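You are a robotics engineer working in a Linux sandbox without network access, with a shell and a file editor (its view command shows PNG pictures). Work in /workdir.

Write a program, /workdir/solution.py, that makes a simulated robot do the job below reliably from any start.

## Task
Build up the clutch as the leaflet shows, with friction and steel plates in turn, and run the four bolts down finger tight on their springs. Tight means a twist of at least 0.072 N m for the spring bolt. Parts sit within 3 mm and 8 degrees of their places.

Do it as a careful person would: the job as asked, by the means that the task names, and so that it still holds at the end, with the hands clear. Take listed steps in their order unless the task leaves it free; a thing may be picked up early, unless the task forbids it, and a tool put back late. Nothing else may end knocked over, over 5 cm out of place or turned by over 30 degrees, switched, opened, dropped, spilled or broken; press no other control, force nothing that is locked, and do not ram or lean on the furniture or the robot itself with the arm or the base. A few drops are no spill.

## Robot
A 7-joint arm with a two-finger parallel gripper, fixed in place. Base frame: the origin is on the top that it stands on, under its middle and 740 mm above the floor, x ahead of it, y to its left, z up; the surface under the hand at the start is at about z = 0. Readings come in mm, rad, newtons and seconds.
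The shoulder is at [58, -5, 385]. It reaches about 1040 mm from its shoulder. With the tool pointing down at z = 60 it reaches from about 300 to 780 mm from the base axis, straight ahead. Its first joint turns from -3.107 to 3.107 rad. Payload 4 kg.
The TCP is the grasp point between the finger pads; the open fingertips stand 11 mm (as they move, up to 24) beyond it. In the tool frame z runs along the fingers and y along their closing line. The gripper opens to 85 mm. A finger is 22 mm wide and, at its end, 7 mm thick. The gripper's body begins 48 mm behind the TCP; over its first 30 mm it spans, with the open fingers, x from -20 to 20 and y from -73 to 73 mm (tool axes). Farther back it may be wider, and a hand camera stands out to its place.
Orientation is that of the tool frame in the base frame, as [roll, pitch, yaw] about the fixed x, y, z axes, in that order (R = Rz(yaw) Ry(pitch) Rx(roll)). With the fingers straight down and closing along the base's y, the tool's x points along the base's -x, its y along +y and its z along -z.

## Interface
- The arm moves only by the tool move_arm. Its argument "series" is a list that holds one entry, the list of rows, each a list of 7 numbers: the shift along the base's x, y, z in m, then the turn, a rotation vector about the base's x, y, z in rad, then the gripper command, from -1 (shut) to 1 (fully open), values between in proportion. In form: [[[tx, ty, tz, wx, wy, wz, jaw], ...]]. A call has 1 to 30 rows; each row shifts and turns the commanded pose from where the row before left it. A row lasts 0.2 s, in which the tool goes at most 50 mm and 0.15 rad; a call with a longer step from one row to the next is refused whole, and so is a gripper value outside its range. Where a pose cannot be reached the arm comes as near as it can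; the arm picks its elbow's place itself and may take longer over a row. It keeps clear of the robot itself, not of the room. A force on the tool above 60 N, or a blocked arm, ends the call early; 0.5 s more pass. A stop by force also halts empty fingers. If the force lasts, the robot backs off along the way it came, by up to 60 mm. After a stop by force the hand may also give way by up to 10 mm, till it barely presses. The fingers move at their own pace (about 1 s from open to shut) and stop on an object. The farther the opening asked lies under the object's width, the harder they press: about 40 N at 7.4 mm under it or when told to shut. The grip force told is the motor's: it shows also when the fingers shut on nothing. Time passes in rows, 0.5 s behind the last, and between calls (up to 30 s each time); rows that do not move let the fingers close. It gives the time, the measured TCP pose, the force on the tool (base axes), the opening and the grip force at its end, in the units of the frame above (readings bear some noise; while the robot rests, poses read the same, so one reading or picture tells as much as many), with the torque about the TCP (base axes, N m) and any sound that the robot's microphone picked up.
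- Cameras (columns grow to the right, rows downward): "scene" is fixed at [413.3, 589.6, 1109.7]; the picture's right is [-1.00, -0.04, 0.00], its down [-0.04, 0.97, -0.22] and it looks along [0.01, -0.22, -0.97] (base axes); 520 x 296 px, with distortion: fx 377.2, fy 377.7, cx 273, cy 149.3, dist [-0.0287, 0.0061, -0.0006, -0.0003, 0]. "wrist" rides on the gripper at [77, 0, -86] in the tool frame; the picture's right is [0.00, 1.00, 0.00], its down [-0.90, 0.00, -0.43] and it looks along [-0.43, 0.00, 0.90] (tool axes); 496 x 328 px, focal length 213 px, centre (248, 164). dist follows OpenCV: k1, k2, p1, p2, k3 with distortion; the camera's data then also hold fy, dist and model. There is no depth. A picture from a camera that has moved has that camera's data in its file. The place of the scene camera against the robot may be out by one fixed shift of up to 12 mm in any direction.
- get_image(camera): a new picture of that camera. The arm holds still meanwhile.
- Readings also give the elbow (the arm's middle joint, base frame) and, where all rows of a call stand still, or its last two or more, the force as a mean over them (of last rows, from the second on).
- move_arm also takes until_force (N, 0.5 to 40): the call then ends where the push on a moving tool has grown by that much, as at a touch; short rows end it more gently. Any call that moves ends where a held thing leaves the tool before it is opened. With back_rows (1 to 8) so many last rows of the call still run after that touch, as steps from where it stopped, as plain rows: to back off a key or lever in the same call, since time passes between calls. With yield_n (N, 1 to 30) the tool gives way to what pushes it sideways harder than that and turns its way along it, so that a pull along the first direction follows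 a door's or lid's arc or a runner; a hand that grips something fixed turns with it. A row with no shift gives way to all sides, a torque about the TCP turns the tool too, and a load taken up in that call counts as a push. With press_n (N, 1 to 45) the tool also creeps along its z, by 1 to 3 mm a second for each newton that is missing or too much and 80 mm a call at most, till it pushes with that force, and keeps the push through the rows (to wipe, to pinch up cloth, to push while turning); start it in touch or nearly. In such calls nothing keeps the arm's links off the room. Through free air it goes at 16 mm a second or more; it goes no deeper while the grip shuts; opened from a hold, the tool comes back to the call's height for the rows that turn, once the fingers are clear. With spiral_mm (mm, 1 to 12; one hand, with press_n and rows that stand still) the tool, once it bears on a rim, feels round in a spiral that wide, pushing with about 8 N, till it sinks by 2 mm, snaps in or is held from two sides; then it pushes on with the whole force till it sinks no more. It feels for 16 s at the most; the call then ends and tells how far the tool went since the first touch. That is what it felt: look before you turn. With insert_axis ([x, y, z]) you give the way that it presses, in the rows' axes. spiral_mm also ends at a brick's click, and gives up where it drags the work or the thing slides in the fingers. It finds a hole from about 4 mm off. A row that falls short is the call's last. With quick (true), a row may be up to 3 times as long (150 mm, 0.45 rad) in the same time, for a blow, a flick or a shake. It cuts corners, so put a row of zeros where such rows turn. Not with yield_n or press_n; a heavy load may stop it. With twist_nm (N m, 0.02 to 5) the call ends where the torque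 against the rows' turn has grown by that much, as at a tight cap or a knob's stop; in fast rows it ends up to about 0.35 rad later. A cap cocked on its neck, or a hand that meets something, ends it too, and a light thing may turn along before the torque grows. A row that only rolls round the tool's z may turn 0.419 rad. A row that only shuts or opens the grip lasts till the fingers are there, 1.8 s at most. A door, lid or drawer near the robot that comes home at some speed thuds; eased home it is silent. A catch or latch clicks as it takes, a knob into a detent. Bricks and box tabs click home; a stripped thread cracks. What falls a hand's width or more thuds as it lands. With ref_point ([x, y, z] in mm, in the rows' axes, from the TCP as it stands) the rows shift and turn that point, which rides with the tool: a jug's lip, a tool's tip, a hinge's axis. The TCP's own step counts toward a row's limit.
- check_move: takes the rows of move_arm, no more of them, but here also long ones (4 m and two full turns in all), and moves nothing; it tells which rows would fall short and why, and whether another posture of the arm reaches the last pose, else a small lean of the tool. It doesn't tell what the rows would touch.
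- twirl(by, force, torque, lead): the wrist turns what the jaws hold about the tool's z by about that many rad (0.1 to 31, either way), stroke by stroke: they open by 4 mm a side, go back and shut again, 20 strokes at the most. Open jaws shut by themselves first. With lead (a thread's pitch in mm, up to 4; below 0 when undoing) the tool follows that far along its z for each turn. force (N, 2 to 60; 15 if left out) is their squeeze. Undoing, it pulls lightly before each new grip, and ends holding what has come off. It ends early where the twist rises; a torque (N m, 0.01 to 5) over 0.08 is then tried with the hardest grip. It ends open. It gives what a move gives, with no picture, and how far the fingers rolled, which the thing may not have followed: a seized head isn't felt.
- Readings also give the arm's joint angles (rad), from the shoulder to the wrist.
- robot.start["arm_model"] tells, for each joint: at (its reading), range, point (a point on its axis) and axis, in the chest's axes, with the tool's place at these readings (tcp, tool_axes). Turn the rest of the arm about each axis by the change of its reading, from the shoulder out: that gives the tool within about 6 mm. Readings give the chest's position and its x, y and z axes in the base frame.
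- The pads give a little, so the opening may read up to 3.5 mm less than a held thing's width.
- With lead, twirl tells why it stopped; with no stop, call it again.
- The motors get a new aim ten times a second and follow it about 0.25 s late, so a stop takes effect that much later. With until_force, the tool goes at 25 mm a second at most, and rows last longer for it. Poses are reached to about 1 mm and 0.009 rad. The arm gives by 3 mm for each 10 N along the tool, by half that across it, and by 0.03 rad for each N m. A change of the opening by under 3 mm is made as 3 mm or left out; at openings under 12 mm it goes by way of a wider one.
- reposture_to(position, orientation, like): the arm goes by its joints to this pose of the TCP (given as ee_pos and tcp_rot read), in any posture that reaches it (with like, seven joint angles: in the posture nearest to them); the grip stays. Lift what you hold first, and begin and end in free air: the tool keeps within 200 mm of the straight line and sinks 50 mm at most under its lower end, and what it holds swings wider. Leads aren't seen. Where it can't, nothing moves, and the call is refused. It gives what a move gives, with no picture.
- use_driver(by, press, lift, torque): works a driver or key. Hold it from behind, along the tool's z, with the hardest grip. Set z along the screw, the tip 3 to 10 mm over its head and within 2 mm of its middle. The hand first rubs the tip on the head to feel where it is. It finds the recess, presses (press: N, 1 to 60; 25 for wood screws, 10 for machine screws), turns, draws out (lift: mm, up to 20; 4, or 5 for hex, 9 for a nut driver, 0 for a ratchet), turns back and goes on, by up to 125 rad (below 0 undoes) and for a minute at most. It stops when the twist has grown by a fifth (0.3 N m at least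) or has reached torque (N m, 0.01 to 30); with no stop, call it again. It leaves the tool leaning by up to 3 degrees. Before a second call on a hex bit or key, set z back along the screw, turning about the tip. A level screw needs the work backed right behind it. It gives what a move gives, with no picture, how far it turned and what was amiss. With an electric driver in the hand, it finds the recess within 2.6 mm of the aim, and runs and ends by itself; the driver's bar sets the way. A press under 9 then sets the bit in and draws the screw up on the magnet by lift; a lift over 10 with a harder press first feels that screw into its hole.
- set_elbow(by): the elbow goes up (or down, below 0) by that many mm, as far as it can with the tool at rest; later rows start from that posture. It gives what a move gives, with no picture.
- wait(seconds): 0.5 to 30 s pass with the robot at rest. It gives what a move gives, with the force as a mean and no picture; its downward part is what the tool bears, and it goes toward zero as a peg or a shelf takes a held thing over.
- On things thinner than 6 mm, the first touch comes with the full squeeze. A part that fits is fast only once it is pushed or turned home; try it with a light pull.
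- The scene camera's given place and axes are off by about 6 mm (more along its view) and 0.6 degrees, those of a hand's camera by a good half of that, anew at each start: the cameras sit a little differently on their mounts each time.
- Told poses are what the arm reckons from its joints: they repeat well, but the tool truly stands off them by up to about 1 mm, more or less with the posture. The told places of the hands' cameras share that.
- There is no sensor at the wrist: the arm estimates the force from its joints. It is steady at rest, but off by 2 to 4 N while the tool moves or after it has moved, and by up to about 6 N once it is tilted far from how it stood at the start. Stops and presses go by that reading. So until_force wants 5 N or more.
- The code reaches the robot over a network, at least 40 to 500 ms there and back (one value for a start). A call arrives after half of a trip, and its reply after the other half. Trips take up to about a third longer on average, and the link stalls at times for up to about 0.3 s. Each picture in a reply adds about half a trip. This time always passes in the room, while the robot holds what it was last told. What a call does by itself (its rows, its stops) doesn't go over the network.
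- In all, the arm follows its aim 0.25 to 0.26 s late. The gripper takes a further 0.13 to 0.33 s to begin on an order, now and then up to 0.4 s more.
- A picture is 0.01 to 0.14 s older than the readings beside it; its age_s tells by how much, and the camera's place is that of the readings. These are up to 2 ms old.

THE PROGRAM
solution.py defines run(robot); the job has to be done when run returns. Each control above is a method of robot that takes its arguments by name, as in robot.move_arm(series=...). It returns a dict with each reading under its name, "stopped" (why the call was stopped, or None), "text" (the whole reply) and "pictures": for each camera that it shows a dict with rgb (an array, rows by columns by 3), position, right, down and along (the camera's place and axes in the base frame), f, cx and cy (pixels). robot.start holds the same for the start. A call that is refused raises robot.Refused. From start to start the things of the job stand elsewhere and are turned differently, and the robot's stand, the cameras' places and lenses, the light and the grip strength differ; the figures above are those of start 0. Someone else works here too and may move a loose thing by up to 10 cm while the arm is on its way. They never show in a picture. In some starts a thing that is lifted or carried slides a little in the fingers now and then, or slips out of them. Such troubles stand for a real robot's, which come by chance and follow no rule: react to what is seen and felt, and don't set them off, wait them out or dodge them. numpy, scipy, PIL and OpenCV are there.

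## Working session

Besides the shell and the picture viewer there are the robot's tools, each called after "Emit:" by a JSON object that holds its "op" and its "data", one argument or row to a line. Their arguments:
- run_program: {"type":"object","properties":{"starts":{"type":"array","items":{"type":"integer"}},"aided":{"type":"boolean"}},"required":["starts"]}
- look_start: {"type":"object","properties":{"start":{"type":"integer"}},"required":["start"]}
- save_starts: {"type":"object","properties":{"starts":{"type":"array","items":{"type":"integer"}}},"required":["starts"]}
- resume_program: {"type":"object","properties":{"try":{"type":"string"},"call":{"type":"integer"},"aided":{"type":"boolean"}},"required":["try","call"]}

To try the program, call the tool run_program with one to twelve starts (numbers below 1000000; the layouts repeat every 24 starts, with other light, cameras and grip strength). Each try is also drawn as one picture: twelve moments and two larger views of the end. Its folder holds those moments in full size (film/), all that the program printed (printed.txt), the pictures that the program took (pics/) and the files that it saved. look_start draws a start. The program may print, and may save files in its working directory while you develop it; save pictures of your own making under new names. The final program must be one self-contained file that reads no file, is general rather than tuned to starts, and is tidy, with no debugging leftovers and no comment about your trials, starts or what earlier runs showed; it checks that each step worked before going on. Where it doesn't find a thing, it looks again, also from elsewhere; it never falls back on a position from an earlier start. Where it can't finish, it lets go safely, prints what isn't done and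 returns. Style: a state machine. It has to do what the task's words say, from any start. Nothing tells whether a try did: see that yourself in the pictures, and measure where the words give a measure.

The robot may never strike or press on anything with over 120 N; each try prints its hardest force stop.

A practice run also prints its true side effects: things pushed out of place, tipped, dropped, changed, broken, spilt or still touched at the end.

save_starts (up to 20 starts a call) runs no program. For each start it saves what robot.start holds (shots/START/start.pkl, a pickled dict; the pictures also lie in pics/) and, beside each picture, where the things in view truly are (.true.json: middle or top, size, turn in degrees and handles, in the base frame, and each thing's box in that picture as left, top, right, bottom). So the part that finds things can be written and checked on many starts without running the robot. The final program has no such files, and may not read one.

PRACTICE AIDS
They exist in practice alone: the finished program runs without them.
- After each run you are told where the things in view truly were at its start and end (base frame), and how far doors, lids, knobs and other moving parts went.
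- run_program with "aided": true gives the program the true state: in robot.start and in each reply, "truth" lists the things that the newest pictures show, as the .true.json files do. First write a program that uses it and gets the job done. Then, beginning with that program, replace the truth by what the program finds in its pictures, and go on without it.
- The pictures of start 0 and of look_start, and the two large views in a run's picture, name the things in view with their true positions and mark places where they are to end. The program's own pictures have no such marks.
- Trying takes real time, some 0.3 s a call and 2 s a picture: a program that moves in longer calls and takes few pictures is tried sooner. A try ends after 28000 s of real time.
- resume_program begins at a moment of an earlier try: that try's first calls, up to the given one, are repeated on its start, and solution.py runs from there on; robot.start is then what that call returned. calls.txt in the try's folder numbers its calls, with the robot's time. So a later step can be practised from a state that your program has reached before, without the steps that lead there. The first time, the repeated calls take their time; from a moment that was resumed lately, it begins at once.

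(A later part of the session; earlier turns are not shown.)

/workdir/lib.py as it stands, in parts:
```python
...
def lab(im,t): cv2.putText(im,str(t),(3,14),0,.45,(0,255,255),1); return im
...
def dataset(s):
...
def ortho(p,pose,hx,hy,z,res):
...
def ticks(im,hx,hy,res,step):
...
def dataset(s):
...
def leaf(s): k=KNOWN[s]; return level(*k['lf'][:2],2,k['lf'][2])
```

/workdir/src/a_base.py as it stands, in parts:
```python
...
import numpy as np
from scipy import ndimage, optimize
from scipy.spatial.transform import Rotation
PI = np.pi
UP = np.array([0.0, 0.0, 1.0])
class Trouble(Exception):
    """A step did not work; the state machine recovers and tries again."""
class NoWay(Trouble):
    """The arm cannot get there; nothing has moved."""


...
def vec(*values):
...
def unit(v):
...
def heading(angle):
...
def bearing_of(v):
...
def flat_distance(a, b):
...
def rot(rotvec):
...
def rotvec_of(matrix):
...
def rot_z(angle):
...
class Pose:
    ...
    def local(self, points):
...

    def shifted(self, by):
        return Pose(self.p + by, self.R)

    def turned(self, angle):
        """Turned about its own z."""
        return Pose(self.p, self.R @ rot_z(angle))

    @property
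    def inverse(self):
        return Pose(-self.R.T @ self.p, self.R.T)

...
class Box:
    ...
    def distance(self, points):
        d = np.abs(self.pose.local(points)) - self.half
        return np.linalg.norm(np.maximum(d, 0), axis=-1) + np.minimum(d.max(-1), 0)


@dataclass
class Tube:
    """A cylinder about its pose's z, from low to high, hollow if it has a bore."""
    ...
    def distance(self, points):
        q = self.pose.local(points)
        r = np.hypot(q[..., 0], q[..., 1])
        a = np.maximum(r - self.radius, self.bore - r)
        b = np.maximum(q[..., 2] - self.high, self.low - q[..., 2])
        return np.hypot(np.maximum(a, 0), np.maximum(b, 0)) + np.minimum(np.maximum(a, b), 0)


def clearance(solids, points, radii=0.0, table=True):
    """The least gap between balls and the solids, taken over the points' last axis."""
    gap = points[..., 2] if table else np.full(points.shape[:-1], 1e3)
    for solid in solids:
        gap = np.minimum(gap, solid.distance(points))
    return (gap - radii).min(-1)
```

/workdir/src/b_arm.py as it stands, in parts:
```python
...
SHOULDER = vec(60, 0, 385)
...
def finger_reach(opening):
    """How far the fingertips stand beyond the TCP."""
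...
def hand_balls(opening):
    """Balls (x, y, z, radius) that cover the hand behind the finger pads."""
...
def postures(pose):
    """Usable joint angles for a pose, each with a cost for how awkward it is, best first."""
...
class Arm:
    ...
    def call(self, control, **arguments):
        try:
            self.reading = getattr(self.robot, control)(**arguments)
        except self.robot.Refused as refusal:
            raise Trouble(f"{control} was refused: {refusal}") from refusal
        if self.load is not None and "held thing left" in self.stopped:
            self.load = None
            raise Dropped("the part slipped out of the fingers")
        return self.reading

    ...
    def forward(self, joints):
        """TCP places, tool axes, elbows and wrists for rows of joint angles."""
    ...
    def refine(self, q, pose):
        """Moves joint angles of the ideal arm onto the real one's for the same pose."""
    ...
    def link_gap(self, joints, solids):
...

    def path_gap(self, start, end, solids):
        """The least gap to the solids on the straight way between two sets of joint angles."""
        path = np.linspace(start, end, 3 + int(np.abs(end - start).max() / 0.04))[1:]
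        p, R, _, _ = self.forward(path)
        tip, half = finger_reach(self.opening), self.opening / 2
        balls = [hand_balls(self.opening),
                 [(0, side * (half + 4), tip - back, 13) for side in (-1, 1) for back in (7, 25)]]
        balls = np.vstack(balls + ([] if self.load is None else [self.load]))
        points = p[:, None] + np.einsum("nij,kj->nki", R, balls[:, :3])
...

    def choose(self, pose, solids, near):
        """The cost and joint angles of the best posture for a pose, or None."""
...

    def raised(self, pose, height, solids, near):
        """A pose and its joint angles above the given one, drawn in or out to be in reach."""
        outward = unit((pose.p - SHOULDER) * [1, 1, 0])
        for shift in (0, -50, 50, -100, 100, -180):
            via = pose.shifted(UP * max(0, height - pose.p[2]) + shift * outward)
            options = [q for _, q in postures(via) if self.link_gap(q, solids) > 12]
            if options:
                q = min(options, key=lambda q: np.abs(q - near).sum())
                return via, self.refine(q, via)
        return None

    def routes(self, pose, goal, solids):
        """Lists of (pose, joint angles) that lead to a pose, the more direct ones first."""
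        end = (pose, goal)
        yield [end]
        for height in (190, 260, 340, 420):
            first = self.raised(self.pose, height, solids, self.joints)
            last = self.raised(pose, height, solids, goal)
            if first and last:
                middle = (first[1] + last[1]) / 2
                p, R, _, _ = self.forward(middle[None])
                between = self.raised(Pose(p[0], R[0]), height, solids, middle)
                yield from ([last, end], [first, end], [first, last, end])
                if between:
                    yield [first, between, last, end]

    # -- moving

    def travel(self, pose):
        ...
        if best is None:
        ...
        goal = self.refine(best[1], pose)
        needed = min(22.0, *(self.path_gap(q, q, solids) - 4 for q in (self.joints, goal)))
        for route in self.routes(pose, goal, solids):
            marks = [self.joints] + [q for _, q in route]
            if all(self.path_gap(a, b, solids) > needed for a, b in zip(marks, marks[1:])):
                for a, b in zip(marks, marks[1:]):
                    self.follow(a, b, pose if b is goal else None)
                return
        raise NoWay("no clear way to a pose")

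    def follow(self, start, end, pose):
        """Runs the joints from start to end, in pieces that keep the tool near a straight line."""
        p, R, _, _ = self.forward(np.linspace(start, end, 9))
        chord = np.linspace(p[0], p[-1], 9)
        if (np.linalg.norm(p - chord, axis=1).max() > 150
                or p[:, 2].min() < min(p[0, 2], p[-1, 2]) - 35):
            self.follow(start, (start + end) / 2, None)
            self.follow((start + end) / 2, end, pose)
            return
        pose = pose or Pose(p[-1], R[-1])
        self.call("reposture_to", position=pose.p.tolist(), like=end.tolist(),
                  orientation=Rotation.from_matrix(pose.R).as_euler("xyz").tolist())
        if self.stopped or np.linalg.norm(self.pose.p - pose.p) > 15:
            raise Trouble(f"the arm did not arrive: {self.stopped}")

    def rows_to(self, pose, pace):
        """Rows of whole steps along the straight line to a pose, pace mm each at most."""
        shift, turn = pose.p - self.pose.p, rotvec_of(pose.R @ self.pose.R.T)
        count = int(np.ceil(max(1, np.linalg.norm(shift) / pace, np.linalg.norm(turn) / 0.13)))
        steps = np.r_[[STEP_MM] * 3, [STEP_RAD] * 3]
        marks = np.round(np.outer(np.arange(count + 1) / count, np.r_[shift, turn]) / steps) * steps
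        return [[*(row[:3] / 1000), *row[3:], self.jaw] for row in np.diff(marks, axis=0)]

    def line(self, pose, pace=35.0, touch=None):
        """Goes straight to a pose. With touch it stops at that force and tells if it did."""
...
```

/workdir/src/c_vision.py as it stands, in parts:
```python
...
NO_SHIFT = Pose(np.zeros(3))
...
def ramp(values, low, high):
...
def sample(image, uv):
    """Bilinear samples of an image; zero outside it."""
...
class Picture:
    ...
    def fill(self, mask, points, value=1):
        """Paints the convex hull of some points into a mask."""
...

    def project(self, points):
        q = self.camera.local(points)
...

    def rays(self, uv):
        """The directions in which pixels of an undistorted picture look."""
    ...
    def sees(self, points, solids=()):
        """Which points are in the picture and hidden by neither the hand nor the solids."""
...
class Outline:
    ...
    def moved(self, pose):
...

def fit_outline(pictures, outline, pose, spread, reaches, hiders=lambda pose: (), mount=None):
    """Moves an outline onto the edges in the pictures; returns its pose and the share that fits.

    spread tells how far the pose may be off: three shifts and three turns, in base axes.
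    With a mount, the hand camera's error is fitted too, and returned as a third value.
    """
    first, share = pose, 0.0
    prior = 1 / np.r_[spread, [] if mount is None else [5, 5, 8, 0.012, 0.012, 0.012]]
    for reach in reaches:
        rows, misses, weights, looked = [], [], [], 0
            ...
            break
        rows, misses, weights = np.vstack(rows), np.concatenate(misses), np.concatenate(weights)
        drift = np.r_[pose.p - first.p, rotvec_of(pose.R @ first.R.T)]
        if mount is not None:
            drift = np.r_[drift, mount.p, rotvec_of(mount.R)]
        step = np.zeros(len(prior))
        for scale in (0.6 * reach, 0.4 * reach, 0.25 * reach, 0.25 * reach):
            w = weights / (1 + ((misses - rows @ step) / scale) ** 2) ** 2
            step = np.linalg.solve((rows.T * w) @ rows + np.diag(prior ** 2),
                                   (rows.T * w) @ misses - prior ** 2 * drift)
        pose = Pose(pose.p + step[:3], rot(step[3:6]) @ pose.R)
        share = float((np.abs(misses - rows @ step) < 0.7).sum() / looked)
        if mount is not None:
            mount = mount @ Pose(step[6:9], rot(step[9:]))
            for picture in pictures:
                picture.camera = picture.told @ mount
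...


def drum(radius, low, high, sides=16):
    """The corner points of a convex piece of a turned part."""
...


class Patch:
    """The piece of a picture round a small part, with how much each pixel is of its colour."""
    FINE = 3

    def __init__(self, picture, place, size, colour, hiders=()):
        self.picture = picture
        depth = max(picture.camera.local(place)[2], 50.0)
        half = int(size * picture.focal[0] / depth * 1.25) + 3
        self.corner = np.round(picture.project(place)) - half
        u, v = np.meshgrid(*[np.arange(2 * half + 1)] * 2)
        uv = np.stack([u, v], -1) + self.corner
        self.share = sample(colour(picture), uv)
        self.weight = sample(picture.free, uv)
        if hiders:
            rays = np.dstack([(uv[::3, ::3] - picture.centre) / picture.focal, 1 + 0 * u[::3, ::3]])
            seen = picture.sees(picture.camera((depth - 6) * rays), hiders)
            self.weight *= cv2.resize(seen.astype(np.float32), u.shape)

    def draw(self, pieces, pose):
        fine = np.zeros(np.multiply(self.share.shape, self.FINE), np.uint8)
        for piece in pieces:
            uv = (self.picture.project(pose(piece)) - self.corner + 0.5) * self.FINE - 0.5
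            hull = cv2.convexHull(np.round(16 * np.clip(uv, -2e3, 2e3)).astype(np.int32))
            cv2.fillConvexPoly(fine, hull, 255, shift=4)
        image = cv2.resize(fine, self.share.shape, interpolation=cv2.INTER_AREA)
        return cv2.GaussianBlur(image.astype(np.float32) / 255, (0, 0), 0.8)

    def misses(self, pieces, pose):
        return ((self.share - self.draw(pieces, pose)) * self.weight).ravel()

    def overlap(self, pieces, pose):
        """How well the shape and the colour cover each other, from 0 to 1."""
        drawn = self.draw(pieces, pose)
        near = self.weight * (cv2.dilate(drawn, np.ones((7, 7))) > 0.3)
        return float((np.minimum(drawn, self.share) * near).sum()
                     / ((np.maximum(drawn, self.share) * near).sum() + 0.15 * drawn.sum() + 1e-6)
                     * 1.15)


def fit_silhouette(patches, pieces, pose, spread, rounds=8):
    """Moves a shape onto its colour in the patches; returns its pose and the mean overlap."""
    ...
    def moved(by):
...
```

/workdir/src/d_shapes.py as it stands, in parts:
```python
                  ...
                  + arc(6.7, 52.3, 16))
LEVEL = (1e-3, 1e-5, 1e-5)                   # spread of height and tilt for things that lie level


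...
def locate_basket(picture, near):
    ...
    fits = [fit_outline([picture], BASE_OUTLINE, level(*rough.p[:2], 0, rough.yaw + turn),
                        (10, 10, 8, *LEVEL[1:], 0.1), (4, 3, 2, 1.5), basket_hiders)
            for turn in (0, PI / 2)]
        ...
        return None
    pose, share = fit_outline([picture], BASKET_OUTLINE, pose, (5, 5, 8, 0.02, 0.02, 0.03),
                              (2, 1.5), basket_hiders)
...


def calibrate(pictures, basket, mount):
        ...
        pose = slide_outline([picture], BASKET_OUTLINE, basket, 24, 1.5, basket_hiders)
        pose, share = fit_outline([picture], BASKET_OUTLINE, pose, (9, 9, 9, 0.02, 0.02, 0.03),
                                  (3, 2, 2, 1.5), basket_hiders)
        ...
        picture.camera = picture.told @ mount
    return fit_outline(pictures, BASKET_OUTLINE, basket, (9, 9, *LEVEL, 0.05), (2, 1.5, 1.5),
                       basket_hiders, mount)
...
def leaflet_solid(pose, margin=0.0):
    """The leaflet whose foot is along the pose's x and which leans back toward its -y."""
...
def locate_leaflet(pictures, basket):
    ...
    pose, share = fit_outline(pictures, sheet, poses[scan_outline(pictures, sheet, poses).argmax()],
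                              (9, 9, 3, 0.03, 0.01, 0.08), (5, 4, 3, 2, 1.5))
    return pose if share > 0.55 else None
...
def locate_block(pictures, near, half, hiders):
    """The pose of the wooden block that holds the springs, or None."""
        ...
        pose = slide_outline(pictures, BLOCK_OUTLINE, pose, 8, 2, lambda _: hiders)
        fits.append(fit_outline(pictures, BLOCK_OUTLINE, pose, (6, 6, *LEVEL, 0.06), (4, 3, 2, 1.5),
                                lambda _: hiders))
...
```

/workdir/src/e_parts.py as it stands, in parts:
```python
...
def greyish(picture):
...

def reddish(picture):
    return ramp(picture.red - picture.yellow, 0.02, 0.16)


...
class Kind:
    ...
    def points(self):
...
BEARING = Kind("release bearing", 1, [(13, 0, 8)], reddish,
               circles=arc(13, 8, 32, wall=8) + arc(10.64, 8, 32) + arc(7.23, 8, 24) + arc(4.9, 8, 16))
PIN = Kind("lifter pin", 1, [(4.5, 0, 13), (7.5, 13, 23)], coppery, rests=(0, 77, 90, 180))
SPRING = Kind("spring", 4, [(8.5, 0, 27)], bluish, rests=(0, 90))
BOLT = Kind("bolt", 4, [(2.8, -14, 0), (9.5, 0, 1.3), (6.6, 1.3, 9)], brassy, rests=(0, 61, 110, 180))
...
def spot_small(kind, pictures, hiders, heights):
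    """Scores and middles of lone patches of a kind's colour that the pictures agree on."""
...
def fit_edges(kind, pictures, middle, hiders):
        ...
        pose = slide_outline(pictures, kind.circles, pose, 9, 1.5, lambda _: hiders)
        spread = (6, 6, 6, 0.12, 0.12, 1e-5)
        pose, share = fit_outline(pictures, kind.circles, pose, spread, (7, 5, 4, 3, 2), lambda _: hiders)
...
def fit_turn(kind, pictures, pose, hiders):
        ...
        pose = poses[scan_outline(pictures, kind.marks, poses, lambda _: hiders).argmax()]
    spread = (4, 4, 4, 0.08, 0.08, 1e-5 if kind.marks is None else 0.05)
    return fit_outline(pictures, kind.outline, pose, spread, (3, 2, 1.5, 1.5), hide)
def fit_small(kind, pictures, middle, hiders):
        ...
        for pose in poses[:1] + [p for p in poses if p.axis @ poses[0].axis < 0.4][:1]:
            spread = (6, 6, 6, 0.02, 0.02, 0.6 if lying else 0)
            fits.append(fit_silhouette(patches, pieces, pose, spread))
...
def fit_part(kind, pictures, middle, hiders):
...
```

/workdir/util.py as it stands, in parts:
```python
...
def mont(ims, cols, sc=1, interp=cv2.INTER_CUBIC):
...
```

```bash
cd /workdir && python - <<'E'
f='/workdir/src/e_parts.py'; s=open(f).read()
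s=s.replace('''def reddish(picture):
    return ramp(picture.red - picture.yellow, 0.02, 0.16)
''','''def grey_or_red(picture):
    return np.maximum(greyish(picture), ramp(picture.red - picture.yellow, 0.03, 0.12))
''').replace('reddish','grey_or_red')
open(f,'w').write(s)
E
cat > t11.py <<'E'
from lib import *
import sys
NAME={'lifter pin':PIN,'clutch spring':SPRING,'spring bolt':BOLT,'release bearing':BEARING}
for s in map(int,sys.argv[1:]):
    P,b,T=dataset(s); S=[p for p in P if p.log['tag'] in('top','cal','survey')]
    hid=[leaflet_solid(leaf(s)),Tube(b,62,0,67),Tube(b,33,0,86)]
    blk=locate_block(S,b.p,450,hid); hid.append(Box(blk,(108,40,19.5)))
    out=f'{s}'
    for p in P:
        t=p.log['tag']
        if not isinstance(t,tuple) or t[0] not in NAME: continue
        kind=NAME[t[0]]; c=vec(*t[1]); tt=[u for u in T if u['centre']==t[1]][0]
        Q=sorted([q for q in P if q is not p and q.sees(c+[[0,0,0],[12,0,0],[-12,0,0],[0,12,0],[0,-12,0]],hid).all() and unit(q.camera.p-c)@unit(p.camera.p-c)<.93],key=lambda p:np.linalg.norm(p.camera.p-c))[:1]+[p]
        t0=time.time()
        f=[x for x in spot_small(kind,Q,hid,np.arange(2,45,3)) if flat_distance(x[1],c)<20]
        if not f: out+=f' | {kind.name[:2]} none'; continue
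        sc,pl=max(f,key=lambda x:x[0])
        pose,sh=fit_part(kind,Q,pl,hid)
        e=pose(kind.middle)-c
        out+=' | %s %.2f,%.2f e%.1f,%.1f %d/%d'%(kind.name[:2],sc,sh,np.hypot(*e[:2]),e[2],np.degrees(pose.tilt)+.5,tt['tilt'])
    print(out,round(time.time()-t0,1))
E
(python t11.py 0 1 2 3 4 5 6 7 8 9 10 11 > /tmp/a.txt & python t11.py 12 13 14 15 16 17 18 19 20 21 22 23 > /tmp/b.txt; wait; cat /tmp/a.txt /tmp/b.txt)
```

```text
/workdir/src/c_vision.py:325: RuntimeWarning: divide by zero encountered in divide
  first, prior = pose, 1 / np.asarray(spread, float)
/workdir/src/c_vision.py:341: RuntimeWarning: invalid value encountered in multiply
  step = np.linalg.solve(rows.T @ rows + np.diag(prior ** 2), rows.T @ now - prior ** 2 * drift)
/workdir/src/c_vision.py:306: RuntimeWarning: invalid value encountered in cast
  hull = cv2.convexHull(np.round(16 * np.clip(uv, -2e3, 2e3)).astype(np.int32))
numpy/linalg/_linalg.py:2431: RuntimeWarning: invalid value encountered in det
  r = _umath_linalg.det(a, signature=signature)
Traceback (most recent call last):
  File "/workdir/t11.py", line 18, in <module>
    pose,sh=fit_part(kind,Q,pl,hid)
            ~~~~~~~~^^^^^^^^^^^^^^^
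  File "/workdir/src/e_parts.py", line 208, in fit_part
    return (fit_small if kind.circles is None else fit_edges)(kind, pictures, middle, hiders)
           ~~~~~~~~~~~~~~~~~~~~~~~~~~~~~~~~~~~~~~~~~~~~~~~~~~^^^^^^^^^^^^^^^^^^^^^^^^^^^^^^^^
  File "/workdir/src/e_parts.py", line 203, in fit_small
    fits.append(fit_silhouette(patches, pieces, pose, spread))
                ~~~~~~~~~~~~~~^^^^^^^^^^^^^^^^^^^^^^^^^^^^^^^
  File "/workdir/src/c_vision.py", line 340, in fit_silhouette
    drift = np.r_[pose.p - first.p, rotvec_of(pose.R @ first.R.T)]
                                    ~~~~~~~~~^^^^^^^^^^^^^^^^^^^^
  File "/workdir/src/a_base.py", line 64, in rotvec_of
    return Rotation.from_matrix(matrix).as_rotvec()
           ~~~~~~~~~~~~~~~~~~~~^^^^^^^^
  File "scipy/spatial/transform/_rotation.pyx", line 1159, in scipy.spatial.transform._rotation.Rotation.from_matrix
numpy.linalg.LinAlgError: SVD did not converge
/workdir/src/c_vision.py:325: RuntimeWarning: divide by zero encountered in divide
  first, prior = pose, 1 / np.asarray(spread, float)
/workdir/src/c_vision.py:341: RuntimeWarning: invalid value encountered in multiply
  step = np.linalg.solve(rows.T @ rows + np.diag(prior ** 2), rows.T @ now - prior ** 2 * drift)
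/workdir/src/c_vision.py:306: RuntimeWarning: invalid value encountered in cast
  hull = cv2.convexHull(np.round(16 * np.clip(uv, -2e3, 2e3)).astype(np.int32))
numpy/linalg/_linalg.py:2431: RuntimeWarning: invalid value encountered in det
  r = _umath_linalg.det(a, signature=signature)
Traceback (most recent call last):
  File "/workdir/t11.py", line 18, in <module>
    pose,sh=fit_part(kind,Q,pl,hid)
            ~~~~~~~~^^^^^^^^^^^^^^^
  File "/workdir/src/e_parts.py", line 208, in fit_part
    return (fit_small if kind.circles is None else fit_edges)(kind, pictures, middle, hiders)
           ~~~~~~~~~~~~~~~~~~~~~~~~~~~~~~~~~~~~~~~~~~~~~~~~~~^^^^^^^^^^^^^^^^^^^^^^^^^^^^^^^^
  File "/workdir/src/e_parts.py", line 203, in fit_small
    fits.append(fit_silhouette(patches, pieces, pose, spread))
                ~~~~~~~~~~~~~~^^^^^^^^^^^^^^^^^^^^^^^^^^^^^^^
  File "/workdir/src/c_vision.py", line 340, in fit_silhouette
    drift = np.r_[pose.p - first.p, rotvec_of(pose.R @ first.R.T)]
                                    ~~~~~~~~~^^^^^^^^^^^^^^^^^^^^
  File "/workdir/src/a_base.py", line 64, in rotvec_of
    return Rotation.from_matrix(matrix).as_rotvec()
           ~~~~~~~~~~~~~~~~~~~~^^^^^^^^
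  File "scipy/spatial/transform/_rotation.pyx", line 1159, in scipy.spatial.transform._rotation.Rotation.from_matrix
numpy.linalg.LinAlgError: SVD did not converge
```

```bash
cd /workdir && sed -i 's/0.6 if lying else 0)/0.6 if lying else 1e-5)/' src/e_parts.py && (python t11.py 0 1 2 3 4 5 6 7 8 9 10 11 > /tmp/a.txt 2>&1 & python t11.py 12 13 14 15 16 17 18 19 20 21 22 23 > /tmp/b.txt 2>&1; wait; cat /tmp/a.txt /tmp/b.txt | cut -c1-260)
```

```text
Traceback (most recent call last):
  File "/workdir/t11.py", line 18, in <module>
    pose,sh=fit_part(kind,Q,pl,hid)
            ~~~~~~~~^^^^^^^^^^^^^^^
  File "/workdir/src/e_parts.py", line 208, in fit_part
    return (fit_small if kind.circles is None else fit_edges)(kind, pictures, middle, hiders)
           ~~~~~~~~~~~~~~~~~~~~~~~~~~~~~~~~~~~~~~~~~~~~~~~~~~^^^^^^^^^^^^^^^^^^^^^^^^^^^^^^^^
  File "/workdir/src/e_parts.py", line 197, in fit_small
    pieces, centre = kind.pieces(sunk), 3 * UP if sunk else kind.middle * (kind is not BOLT)
                     ~~~~~~~~~~~^^^^^^
  File "/workdir/src/e_parts.py", line 64, in pieces
    return [drum(*part[:3]) for part in self.drums[sunk and len(self.drums) > 1:]]
                                        ~~~~~~~~~~^^^^^^^^^^^^^^^^^^^^^^^^^^^^^^^
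TypeError: slice indices must be integers or None or have an __index__ method
Traceback (most recent call last):
  File "/workdir/t11.py", line 18, in <module>
    pose,sh=fit_part(kind,Q,pl,hid)
            ~~~~~~~~^^^^^^^^^^^^^^^
  File "/workdir/src/e_parts.py", line 208, in fit_part
    return (fit_small if kind.circles is None else fit_edges)(kind, pictures, middle, hiders)
           ~~~~~~~~~~~~~~~~~~~~~~~~~~~~~~~~~~~~~~~~~~~~~~~~~~^^^^^^^^^^^^^^^^^^^^^^^^^^^^^^^^
  File "/workdir/src/e_parts.py", line 197, in fit_small
    pieces, centre = kind.pieces(sunk), 3 * UP if sunk else kind.middle * (kind is not BOLT)
                     ~~~~~~~~~~~^^^^^^
  File "/workdir/src/e_parts.py", line 64, in pieces
    return [drum(*part[:3]) for part in self.drums[sunk and len(self.drums) > 1:]]
                                        ~~~~~~~~~~^^^^^^^^^^^^^^^^^^^^^^^^^^^^^^^
TypeError: slice indices must be integers or None or have an __index__ method
```

```bash
cd /workdir && sed -i 's/self.drums\[sunk and len(self.drums) > 1:\]/self.drums[int(sunk and len(self.drums) > 1):]/' src/e_parts.py && (python t11.py 0 1 2 3 4 5 6 7 8 9 10 11 > /tmp/a.txt 2>&1 & python t11.py 12 13 14 15 16 17 18 19 20 21 22 23 > /tmp/b.txt 2>&1; wait; cat /tmp/a.txt /tmp/b.txt | cut -c1-260 | tail -30)
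```

```text
0 | li 0.90,0.73 e1.7,-4.9 2/0 | bo 0.72,0.67 e0.7,-3.3 110/112 | sp 0.72,0.66 e1.2,2.9 3/0 | re 0.85,0.68 e0.5,-1.7 7/0 0.2
1 | li 0.90,0.73 e3.0,-5.6 2/0 | bo 0.83,0.77 e1.5,-1.4 110/113 | sp 0.71,0.68 e0.5,-0.5 4/0 | bo 0.60,0.65 e1.0,-0.1 107/107 | re 0.88,0.64 e1.2,-0.8 11/0 | bo 0.91,0.84 e1.5,-8.1 0/180 | bo 0.83,0.73 e1.6,0.2 111/112 0.2
2 | bo 0.82,0.75 e1.0,-0.7 110/107 | bo 0.82,0.75 e0.8,-1.6 109/107 | sp 0.56,0.61 e1.6,-1.4 2/0 | li 0.90,0.73 e2.4,-3.6 3/0 | bo 0.85,0.78 e0.6,-1.2 110/107 | re 0.78,0.64 e1.3,-1.1 8/0 0.2
3 | bo 0.85,0.78 e1.1,-0.4 110/112 | sp 0.87,0.80 e0.6,-1.8 3/0 | li 0.90,0.73 e1.6,-2.5 2/0 | re 0.77,0.54 e2.3,-2.8 8/0 0.3
4 | bo 0.69,0.68 e1.4,-0.9 107/107 | sp 0.60,0.59 e0.7,-4.2 2/0 | re 0.82,0.69 e1.2,-2.8 10/0 | li 0.87,0.82 e1.8,0.1 1/1 | bo 0.89,0.78 e1.8,0.9 110/112 0.3
5 | sp 0.74,0.75 e0.4,-1.6 3/0 | bo 0.74,0.74 e1.7,-1.4 109/112 | bo 0.87,0.76 e0.6,-1.6 110/112 | re 0.84,0.68 e1.9,-5.2 2/0 | li 0.88,0.69 e1.0,-1.4 1/0 0.3
6 | sp 0.68,0.65 e1.7,0.2 1/0 | bo 0.91,0.79 e1.6,-0.5 111/112 | li 0.81,0.77 e0.6,-3.0 3/0 | bo 0.88,0.78 e1.2,-1.6 110/107 | bo 0.91,0.80 e1.4,-1.0 111/112 | re 0.88,0.80 e1.5,-0.0 4/0 | bo 0.70,0.75 e0.3,0.8 109/107 0.3
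7 | li 0.89,0.77 e1.4,-1.9 1/0 | sp 0.80,0.74 e0.3,-2.1 4/0 | bo 0.84,0.78 e1.0,-1.1 110/112 | re 0.80,0.67 e1.7,0.2 7/0 | bo 0.74,0.78 e0.7,-1.2 109/112 0.2
8 | bo 0.89,0.77 e0.7,-0.2 110/112 | bo 0.76,0.76 e2.4,-2.8 108/107 | bo 0.89,0.78 e8.6,-4.8 61/107 | sp 0.84,0.75 e1.9,-3.8 4/0 | bo 0.83,0.75 e0.7,-2.0 109/112 | li 0.87,0.64 e3.4,-4.3 3/0 | re 0.77,0.57 e0.1,-1.0 13/0 0.2
9 | sp 0.85,0.84 e0.7,-1.7 5/0 | bo 0.83,0.78 e2.4,-1.9 110/112 | li 0.91,0.78 e3.1,-4.6 3/0 | bo 0.68,0.72 e1.0,0.6 108/107 | re 0.88,0.82 e0.7,-0.6 1/0 0.4
10 | li 0.88,0.70 e2.1,-2.9 178/180 | sp 0.78,0.69 e1.5,-0.4 2/0 | bo 0.78,0.73 e1.1,-1.6 110/107 | bo 0.75,0.71 e2.0,-1.4 109/112 | re 0.84,0.88 e1.8,-0.3 3/0 0.3
11 | sp 0.88,0.69 e2.7,-4.4 4/0 | li 0.75,0.49 e1.7,5.6 177/0 | bo 0.73,0.67 e1.1,1.0 109/112 | re 0.84,0.53 e2.0,0.1 28/0 | bo 0.76,0.72 e1.2,-1.3 109/112 0.2
12 | bo 0.90,0.80 e1.7,0.3 111/113 | sp 0.78,0.75 e0.7,-0.8 3/0 | li 0.89,0.73 e1.5,-1.8 3/0 | re 0.83,0.81 e0.5,-0.4 4/0 | bo 0.91,0.86 e0.1,-7.5 1/180 | bo 0.80,0.82 e0.7,-1.9 109/112 0.2
13 | bo 0.84,0.76 e0.5,-0.9 111/112 | sp 0.85,0.78 e0.8,-4.4 3/0 | li 0.90,0.70 e1.5,-3.6 3/0 | bo 0.68,0.74 e0.5,-1.1 110/112 | re 0.84,0.48 e2.5,-1.5 4/0 | bo 0.92,0.86 e6.9,-3.8 61/112 | bo 0.81,0.72 e0.7,-0.2 110/107 0.2
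14 | sp 0.70,0.69 e0.9,-3.2 1/0 | bo 0.88,0.83 e1.4,-1.1 110/112 | li 0.89,0.73 e1.7,-2.9 3/0 | bo 0.65,0.68 e1.5,-0.8 109/107 | bo 0.90,0.80 e1.2,0.3 110/107 | re 0.88,0.59 e1.3,0.1 9/0 | bo 0.73,0.74 e1.1,-0.1 107/107 0.2
15 | bo 0.74,0.70 e1.1,-0.3 110/113 | bo 0.91,0.81 e1.0,-8.3 1/180 | bo 0.86,0.75 e0.9,0.1 110/112 | sp 0.74,0.77 e1.5,-0.9 3/0 | bo 0.77,0.68 e1.4,-2.0 109/112 | re 0.80,0.89 e0.9,-1.3 2/0 | li 0.85,0.67 e1.2,-2.1 1/0 0.2
16 | bo 0.90,0.80 e0.3,-0.5 109/107 | li 0.88,0.70 e0.8,-1.9 2/0 | bo 0.91,0.80 e2.0,-9.3 0/180 | sp 0.69,0.75 e1.4,-1.7 3/0 | bo 0.87,0.87 e3.1,-1.6 0/61 | bo 0.76,0.70 e0.1,-1.0 110/112 | re 0.83,0.42 e7.0,11.5 9/0 0.3
17 | sp 0.83,0.77 e2.1,-3.5 4/0 | li 0.89,0.71 e1.2,-4.5 2/0 | bo 0.80,0.76 e0.1,-1.0 109/107 | re 0.86,0.68 e1.3,-1.7 8/0 | bo 0.71,0.71 e1.8,-0.3 110/112 | bo 0.92,0.84 e1.6,-8.3 0/180 | bo 0.76,0.73 e2.1,0.5 110/107 0.2
18 | li 0.89,0.70 e0.5,-1.7 1/0 | bo 0.81,0.72 e1.2,-1.0 110/112 | sp 0.68,0.64 e0.7,-1.1 1/0 | bo 0.86,0.81 e1.4,-0.4 110/112 | bo 0.89,0.81 e0.7,-0.1 110/107 | re 0.86,0.88 e1.0,-0.1 1/0 | bo 0.77,0.74 e0.4,1.3 109/107 0.2
19 | bo 0.88,0.75 e2.0,-0.8 61/60 | sp 0.76,0.74 e0.6,1.0 4/0 | bo 0.76,0.73 e0.7,-2.6 108/107 | li 0.84,0.77 e0.5,1.1 1/0 | bo 0.64,0.61 e0.4,-1.1 109/107 | re 0.82,0.63 e2.7,1.3 18/0 | bo 0.75,0.71 e0.4,-1.3 109/112 0.3
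20 | sp 0.69,0.65 e0.4,-1.0 1/0 | bo 0.77,0.72 e0.5,-1.3 110/112 | re 0.84,0.67 e0.5,-0.8 7/0 | bo 0.75,0.78 e0.5,-2.4 110/112 | li 0.88,0.75 e1.0,-1.9 3/0 0.3
21 | bo 0.75,0.73 e0.3,-1.3 109/112 | sp 0.71,0.69 e1.0,-2.1 1/0 | bo 0.74,0.73 e0.6,-1.6 110/112 | bo 0.65,0.68 e1.2,0.7 109/112 | li 0.88,0.71 e1.2,-2.8 3/0 | bo 0.78,0.75 e0.9,0.6 110/107 | re 0.79,0.88 e0.9,-0.2 0/0 0.2
22 | bo 0.83,0.77 e0.2,-0.7 111/112 | bo 0.87,0.71 e1.5,0.1 179/61 | sp 0.63,0.71 e0.4,-0.9 4/0 | bo 0.74,0.78 e0.6,0.5 110/112 | re 0.78,0.86 e0.3,-0.8 1/0 | bo 0.86,0.73 e6.8,-2.4 61/61 | li 0.90,0.74 e0.4,-1.4 1/0 0.3
23 | bo 0.88,0.75 e1.1,-0.4 110/112 | bo 0.89,0.79 e0.8,-1.8 111/112 | sp 0.87,0.79 e1.1,-3.4 4/0 | bo 0.85,0.76 e0.2,-0.4 109/107 | re 0.89,0.78 e0.7,-0.9 1/0 | li 0.89,0.71 e1.9,-2.4 3/0 0.2
```

```bash
cd /workdir && grep -rh -i "fall short" runs/*/printed.txt | head -5 | cut -c1-500; grep -rh -i "refused" runs/*/printed.txt | head -8 | cut -c1-400; grep -n "check_move" e*.py exp.py | head; cat e4.py | head -40
```

```text
{'stopped': None, 'text': 'would fall short: row 1, 2 (row 1: joint 4 at its end (1 is at the shoulder); short by 318.0 mm and 0.0 rad; no clear posture reaches the last pose from here)', 'would fall short': 'row 1, 2 (row 1: joint 4 at its end (1 is at the shoulder); short by 318.0 mm and 0.0 rad; no clear posture reaches the last pose from here)', 'truth': [{'name': 'friction plate', 'centre': [780.0, 346.0, 14.0], 'size': [124.0, 124.0, 3.0], 'yaw': -158.0, 'tilt': 0, 'foot_top_z': [12.0, 15.
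['Refused', 'start']
90 reposture_to was refused: it found no way there; nothing moved
steel plate [64.0, 272.0, 13.0] reposture_to was refused: it found no way there; nothing moved
clutch pressure plate [-51.0, 275.0, 21.0] reposture_to was refused: it found no way there; nothing moved
def body(robot):
    s,k,arm,eyes,b=setup(robot)
    names={14:['lifter pin','spring bolt','release bearing'],12:['clutch pressure plate'],7:['clutch pressure plate']}[s]
    for n in names:
        L=[t for t in k['T'] if t[0]==n]; t=max(L,key=lambda t:b.local(t[1])[1]); c=vec(*t[1]); out=bearing_of(c-SHOULDER)
        for dy,sl,d in ((0,.45,145),(1.5,.8,150),(-1.5,.8,150),(0,1.1,150),(0,0,135),(2.6,.7,150),(-2.6,.7,150)):
            TAG[0]=(n,t[1],t[2],t[3],sl)
            try:
                pose=eyes.aim(c,d+10*('plate' in n),out+dy,sl,-.05)
                g=clearance(arm.solids(),pose(finger_points(85)))
                if g<12+10*('plate' in n): print('skip',n,dy,sl,g); continue
                arm.travel(pose); eyes.snap()
            except Trouble as e: print(n,dy,sl,e)
```

```bash
cd /workdir && python - <<'E'
def sub(f,a,b,n=1):
    s=open(f).read(); assert s.count(a)>=1,(f,a); open(f,'w').write(s.replace(a,b) if n==0 else s.replace(a,b,n))
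A='src/a_base.py'
sub(A,'''        return np.linalg.norm(np.maximum(d, 0), axis=-1) + np.minimum(d.max(-1), 0)
''','''        return np.linalg.norm(np.maximum(d, 0), axis=-1) + np.minimum(d.max(-1), 0)

    def pieces(self):
        return [self.pose(np.array(list(itertools.product((-1, 1), repeat=3))) * self.half)]
''')
sub(A,'''        return np.hypot(np.maximum(a, 0), np.maximum(b, 0)) + np.minimum(np.maximum(a, b), 0)
''','''        return np.hypot(np.maximum(a, 0), np.maximum(b, 0)) + np.minimum(np.maximum(a, b), 0)

    def pieces(self):
        """The corner points of convex pieces that make it up."""
        turn = heading(np.arange(25) * PI / 12)
        rings = self.pose([r * turn + z * UP for r in (self.radius, max(self.bore, 0))
                           for z in (self.low, self.high)])
        if self.bore < 0:
            return [rings[:2, :24].reshape(-1, 3)]
        return [rings[:, k:k + 2].reshape(-1, 3) for k in range(24)]


class Clutter:
    """Low things of no known shape: the marked cells of a level grid, up to a height."""

    def __init__(self, corner, cell, marked, height):
        self.corner, self.cell, self.height = corner, cell, height
        self.gap = cell * (ndimage.distance_transform_edt(~marked) - 0.5 if marked.any()
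                           else np.full(marked.shape, 1e3))

    def distance(self, points):
        cells = np.moveaxis((points[..., 1::-1] - self.corner[1::-1]) / self.cell, -1, 0)
        aside = ndimage.map_coordinates(self.gap, cells, order=1, cval=1e3)
        above = points[..., 2] - self.height
        return np.where(above > 0, np.hypot(np.maximum(aside, 0), above), aside)
''')
sub(A,'''    def shifted(self, by):
        return Pose(self.p + by, self.R)
''','''    def shifted(self, by):
        return Pose(self.p + by, self.R)

    def nudged(self, by):
        """Shifted by the first three numbers and turned in place by the last three."""
        return Pose(self.p + by[:3], rot(by[3:6]) @ self.R)

    def offset_from(self, other):
        return np.r_[self.p - other.p, rotvec_of(self.R @ other.R.T)]
''')
C='src/c_vision.py'
sub(C,'''    def project(self, points):''','''    def cover(self, solids, grow=0):
        """The pixels that the solids take up."""
        mask = np.zeros(self.free.shape, np.uint8)
        for solid in solids:
            for piece in solid.pieces():
                self.fill(mask, piece)
        return cv2.dilate(mask, np.ones((2 * grow + 1, 2 * grow + 1))) > 0

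    def project(self, points):''')
sub(C,'''def fit_outline(pictures, outline, pose, spread, reaches, hiders=lambda pose: (), mount=None):
    """Moves an outline onto the edges in the pictures; returns its pose and the share that fits.

    spread tells how far the pose may be off: three shifts and three turns, in base axes.
    With a mount, the hand camera's error is fitted too, and returned as a third value.
    """
    first, share = pose, 0.0
    prior = 1 / np.r_[spread, [] if mount is None else [5, 5, 8, 0.012, 0.012, 0.012]]
''','''def freedoms(spread, axes=np.eye(3)):
    """Columns for how far a pose may be off: three shifts and three turns along some axes."""
    return linalg.block_diag(axes, axes) * spread


def fit_outline(pictures, outline, pose, free, reaches, hiders=lambda pose: (), mount=None):
    """Moves an outline onto the edges in the pictures; returns its pose and the share that fits.

    With a mount, the hand camera's error is fitted too, and returned as a third value.
    """
    share, drift = 0.0, np.zeros(6)
    if mount is not None:
        spread = vec(5, 5, 8, 0.012, 0.012, 0.012)
        free = linalg.block_diag(free, freedoms(spread))
        drift = np.r_[drift, mount.offset_from(NO_SHIFT) / spread]
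''')
sub(C,'''        rows, misses, weights = np.vstack(rows), np.concatenate(misses), np.concatenate(weights)
        drift = np.r_[pose.p - first.p, rotvec_of(pose.R @ first.R.T)]
        if mount is not None:
            drift = np.r_[drift, mount.p, rotvec_of(mount.R)]
        step = np.zeros(len(prior))
        for scale in (0.6 * reach, 0.4 * reach, 0.25 * reach, 0.25 * reach):
            w = weights / (1 + ((misses - rows @ step) / scale) ** 2) ** 2
            step = np.linalg.solve((rows.T * w) @ rows + np.diag(prior ** 2),
                                   (rows.T * w) @ misses - prior ** 2 * drift)
        pose = Pose(pose.p + step[:3], rot(step[3:6]) @ pose.R)
        share = float((np.abs(misses - rows @ step) < 0.7).sum() / looked)
        if mount is not None:
            mount = mount @ Pose(step[6:9], rot(step[9:]))
''','''        rows, misses, weights = np.vstack(rows) @ free, np.concatenate(misses), np.concatenate(weights)
        step = np.zeros(len(drift))
        for scale in (0.6 * reach, 0.4 * reach, 0.25 * reach, 0.25 * reach):
            w = weights / (1 + ((misses - rows @ step) / scale) ** 2) ** 2
            step = np.linalg.solve((rows.T * w) @ rows + np.eye(len(drift)),
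                                   (rows.T * w) @ misses - drift)
        pose, drift = pose.nudged(free @ step), drift + step
        share = float((np.abs(misses - rows @ step) < 0.7).sum() / looked)
        if mount is not None:
            mount = mount @ NO_SHIFT.nudged((free @ step)[6:])
''')
s=open(C).read(); i=s.index('def drum(')
s=s[:i]+'''class Patch:
    """The piece of a picture round a small part, with how much each pixel is of its colour."""
    FINE = 4

    def __init__(self, picture, place, size, colour, hiders=(), alike=()):
        """Pixels behind the hiders or on solids that are alike in colour do not count."""
        self.picture = picture
        depth = max(picture.camera.local(place)[2], 50.0)
        half = int(size * picture.focal[0] / depth * 1.25) + 3
        self.corner = np.round(picture.project(place)) - half
        uv = np.stack(np.meshgrid(*[np.arange(2 * half + 1)] * 2), -1) + self.corner
        self.share = sample(colour(picture), uv)
        self.weight = sample(picture.free * ~picture.cover(alike, 1), uv)
        if hiders:
            span = np.linalg.norm(place - picture.camera.p) - 10
            seen = picture.sees(picture.camera.p + span * picture.rays(uv[::3, ::3]), hiders)
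            self.weight *= cv2.resize(seen.astype(np.float32), self.share.shape)

    def draw(self, pieces, pose):
        fine = np.zeros(np.multiply(self.share.shape, self.FINE), np.uint8)
        for piece in pieces:
            uv = (self.picture.project(pose(piece)) - self.corner + 0.5) * self.FINE - 0.5
            uv -= 0.6 * unit(uv - uv.mean(0))           # filling takes in the border's pixels
            hull = cv2.convexHull(np.round(16 * np.clip(uv, -2e3, 2e3)).astype(np.int32))
            cv2.fillConvexPoly(fine, hull, 255, shift=4)
        image = cv2.resize(fine, self.share.shape, interpolation=cv2.INTER_AREA)
        return cv2.GaussianBlur(image.astype(np.float32) / 255, (0, 0), 0.7)

    def misses(self, pieces, pose):
        return ((self.share - self.draw(pieces, pose)) * self.weight).ravel()

    def overlap(self, pieces, pose):
        """How well the shape and the colour cover each other, from 0 to 1."""
        drawn = self.draw(pieces, pose)
        near = self.weight * (cv2.dilate(drawn, np.ones((13, 13))) > 0.3)
        both, either = np.minimum(drawn, self.share) * near, np.maximum(drawn, self.share) * near
        return float(1.05 * both.sum() / (either.sum() + 0.05 * drawn.sum() + 1e-6))


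def fit_silhouette(patches, pieces, pose, free, rounds=8):
    """Moves a shape onto its colour in the patches; returns its pose and the mean overlap."""
    sizes = np.linalg.norm(free * vec(1, 1, 1, 10, 10, 10)[:, None], axis=0)
    free, nudges = free[:, sizes > 0.05], 0.5 / sizes[sizes > 0.05]
    drift = np.zeros(len(nudges))

    def misses(at):
        return np.concatenate([patch.misses(pieces, at) for patch in patches])

    for _ in range(rounds):
        rows = np.stack([(misses(pose.nudged(-size * way)) - misses(pose.nudged(size * way))) / (2 * size)
                         for way, size in zip(free.T, nudges)], 1)
        step = np.linalg.solve(rows.T @ rows + np.eye(len(drift)), rows.T @ misses(pose) - drift)
        pose, drift = pose.nudged(free @ step), drift + step
        if np.abs(step / nudges).max() < 0.05:
            break
    return pose, float(np.mean([patch.overlap(pieces, pose) for patch in patches]))


'''
open(C,'w').write(s)
sub(A,'from scipy import ndimage, optimize','from scipy import linalg, ndimage, optimize')
D='src/d_shapes.py'
sub(D,'(10, 10, 8, *LEVEL[1:], 0.1)','freedoms((10, 10, 8, 0, 0, 0.1))')
sub(D,'(5, 5, 8, 0.02, 0.02, 0.03)','freedoms((5, 5, 8, 0.02, 0.02, 0.03))')
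sub(D,'(9, 9, 9, 0.02, 0.02, 0.03)','freedoms((9, 9, 9, 0.02, 0.02, 0.03))')
sub(D,'(9, 9, *LEVEL, 0.05)','freedoms((9, 9, 0, 0, 0, 0.05))')
sub(D,'(9, 9, 3, 0.03, 0.01, 0.08)','freedoms((9, 9, 3, 0.03, 0.01, 0.08))')
sub(D,'(6, 6, *LEVEL, 0.06)','freedoms((6, 6, 0, 0, 0, 0.06))')
sub(D,'LEVEL = (1e-3, 1e-5, 1e-5)                   # spread of height and tilt for things that lie level\n','')
Ep='src/e_parts.py'
sub(Ep,'spread = (6, 6, 6, 0.12, 0.12, 1e-5)','spread = freedoms((6, 6, 6, 0.12, 0.12, 0))')
sub(Ep,'spread = (4, 4, 4, 0.08, 0.08, 1e-5 if kind.marks is None else 0.05)','spread = freedoms((4, 4, 4, 0.08, 0.08, 0 if kind.marks is None else 0.05))')
sub(Ep,'spread = (6, 6, 6, 0.02, 0.02, 0.6 if lying else 1e-5)','spread = freedoms((6, 6, 6, 0, 0, 0.6 * lying))')
sub(Ep,'return [drum(*part[:3]) for part in self.drums[int(sunk and len(self.drums) > 1):]]','drums = self.drums[1:] if sunk and len(self.drums) > 1 else self.drums\n        return [Tube(NO_SHIFT, *drum[:3]).pieces()[0] for drum in drums]')

B='src/b_arm.py'
s=open(B).read(); i=s.index('    def path_gap'); j=s.index('    def choose')
s=s[:i]+'''    def hand_gaps(self, p, R, solids):
        """The gaps between the hand with its load and the solids, at rows of tool poses."""
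        tip, half = finger_reach(self.opening), self.opening / 2
        balls = [hand_balls(self.opening),
                 [(0, side * (half + 4), tip - back, 13) for side in (-1, 1) for back in (9, 25)]]
        balls = np.vstack(balls + ([] if self.load is None else [self.load]))
        return clearance(solids, p[:, None] + np.einsum("nij,kj->nki", R, balls[:, :3]), balls[:, 3])

    def way_is_clear(self, marks, solids):
        """Whether straight ways through joint angles keep a gap, which may shrink toward the ends."""
        path = np.vstack([np.linspace(a, b, 3 + int(np.abs(b - a).max() / 0.03))
                          for a, b in zip(marks, marks[1:])])
        p, R, _, _ = self.forward(path)
        gaps = self.hand_gaps(p, R, solids)
        needed = np.minimum(*(gaps[end] - 3 + 0.15 * np.linalg.norm(p - p[end], axis=1) for end in (0, -1)))
        links = min(18, self.link_gap(path[[0, -1]], solids) - 3)
        return (gaps > np.minimum(needed, 24)).all() and self.link_gap(path, solids) > links

'''+s[j:]
i=s.index('        needed = min(22.0'); j=s.index('    def rows_to')
s=s[:i]+'''        for route in self.routes(pose, goal, solids):
            marks = [self.joints] + route
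            if self.way_is_clear(marks, solids):
                for a, b in zip(marks, marks[1:]):
                    self.follow(a, b, pose if b is goal else None)
                return
        raise NoWay("no clear way to a pose")

    def follow(self, start, end, pose):
        """Runs the joints from start to end, in pieces that keep the tool near a straight line."""
        p, R, _, _ = self.forward(np.linspace(start, end, 9))
        chord = np.linspace(p[0], p[-1], 9)
        if (np.linalg.norm(p - chord, axis=1).max() > 150
                or p[:, 2].min() < min(p[0, 2], p[-1, 2]) - 35):
            self.follow(start, (start + end) / 2, None)
            self.follow((start + end) / 2, end, pose)
            return
        pose = pose or Pose(p[-1], R[-1])
        try:
            self.call("reposture_to", position=pose.p.tolist(), like=end.tolist(),
                      orientation=Rotation.from_matrix(pose.R).as_euler("xyz").tolist())
        except NoWay:
            for via in [Pose(p[k], R[k]) for k in (2, 4, 6)] + [pose]:
                if self.robot.check_move(series=[self.rows_to(via, 45)[:30]]).get("would fall short"):
                    raise
                self.line(via, 45)
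        if self.stopped or np.linalg.norm(self.pose.p - pose.p) > 15:
            raise Trouble(f"the arm did not arrive: {self.stopped}")

'''+s[j:]
i=s.index('    def raised'); j=s.index('    # -- moving')
s=s[:i]+'''    def raised(self, pose, height, solids, near):
        """Joint angles for a pose above the given one, drawn in or out to be in reach."""
        outward = unit((pose.p - SHOULDER) * [1, 1, 0])
        for shift in (0, -50, 50, -100, 100, -180):
            via = pose.shifted(UP * max(0, height - pose.p[2]) + shift * outward)
            for q in sorted((q for _, q in postures(via)), key=lambda q: np.abs(q - near).sum()):
                if self.link_gap(q, solids) > 12:
                    return self.refine(q, via)
        return None

    def routes(self, pose, goal, solids):
        """Lists of joint angles that lead to a pose, the lower and more direct ones first."""
        yield [goal]
        for height in (110, 150, 200, 260, 340, 420):
            first = self.raised(self.pose, height, solids, self.joints)
            last = self.raised(pose, height, solids, goal)
            if first is not None and last is not None:
                yield from ([last, goal], [first, goal], [first, last, goal])
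                middle = (first + last) / 2
                p, R, _, _ = self.forward(middle[None])
                between = self.raised(Pose(p[0], R[0]), height, solids, middle)
                if between is not None:
                    yield [first, between, last, goal]

'''+s[j:]
s=s.replace('''raise Trouble(f"{control} was refused: {refusal}") from refusal''','''raise NoWay(f"{control} was refused: {refusal}") from refusal''')
open(B,'w').write(s)
sub(A,'"""The arm cannot get there; nothing has moved."""','"""The arm cannot get there."""')
E
grep -o "'would fall short': [^,]*," runs/*/printed.txt | sort | uniq -c | head; grep -rh "check_move" runs/*/calls.txt | head -3 | cut -c1-300; sed -n 1,12p runs/013_start14/calls.txt | cut -c1-200; python t10.py 0 | cut -c1-300
```

```text
      1 runs/005_start0/printed.txt:'would fall short': 'row 1,
68 63.4 s check_move
1 7.5 s reposture_to
2 7.7 s get_image
3 12.3 s reposture_to
4 12.4 s get_image
5 17.6 s reposture_to
6 17.8 s get_image
7 26.2 s reposture_to
8 26.4 s get_image
9 29.4 s reposture_to
10 33.1 s reposture_to
11 36.8 s reposture_to
12 38.5 s reposture_to
0 | fr 0.57,0.86/1 0.53,0.89/0 0.52,0.80/0 0.47,0.76/0 0.36,0.26X | st 0.89,0.98/0 0.86,0.89/0 0.45,0.70/0 | pr 0.84,0.90/1 0.62,0.13X | re 0.65,0.42X 0.63,0.60/1
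```

```bash
cd /workdir && cat > t9.py <<'E'
from lib import *
P,b,T=dataset(14)
Q=[p for p in P if p.log['tag']=='cal']
ims=[]
for p in (Q[0],Q[3],Q[4],Q[5]):
    c=b.local(p.camera.p); a=bearing_of(c)
    # vertical plane through the axis, square to the view
    fr=b@Pose(vec(0,0,40),rot_z(a+PI/2)@rot(vec(PI/2,0,0)))
    ims.append(lab(ticks(ortho(p,fr,90,50,0,.22),90,50,.22,10),c.round()))
cv2.imwrite('v/a.png',mont(ims,2))
E
python t9.py
```

```text
(no output)
```

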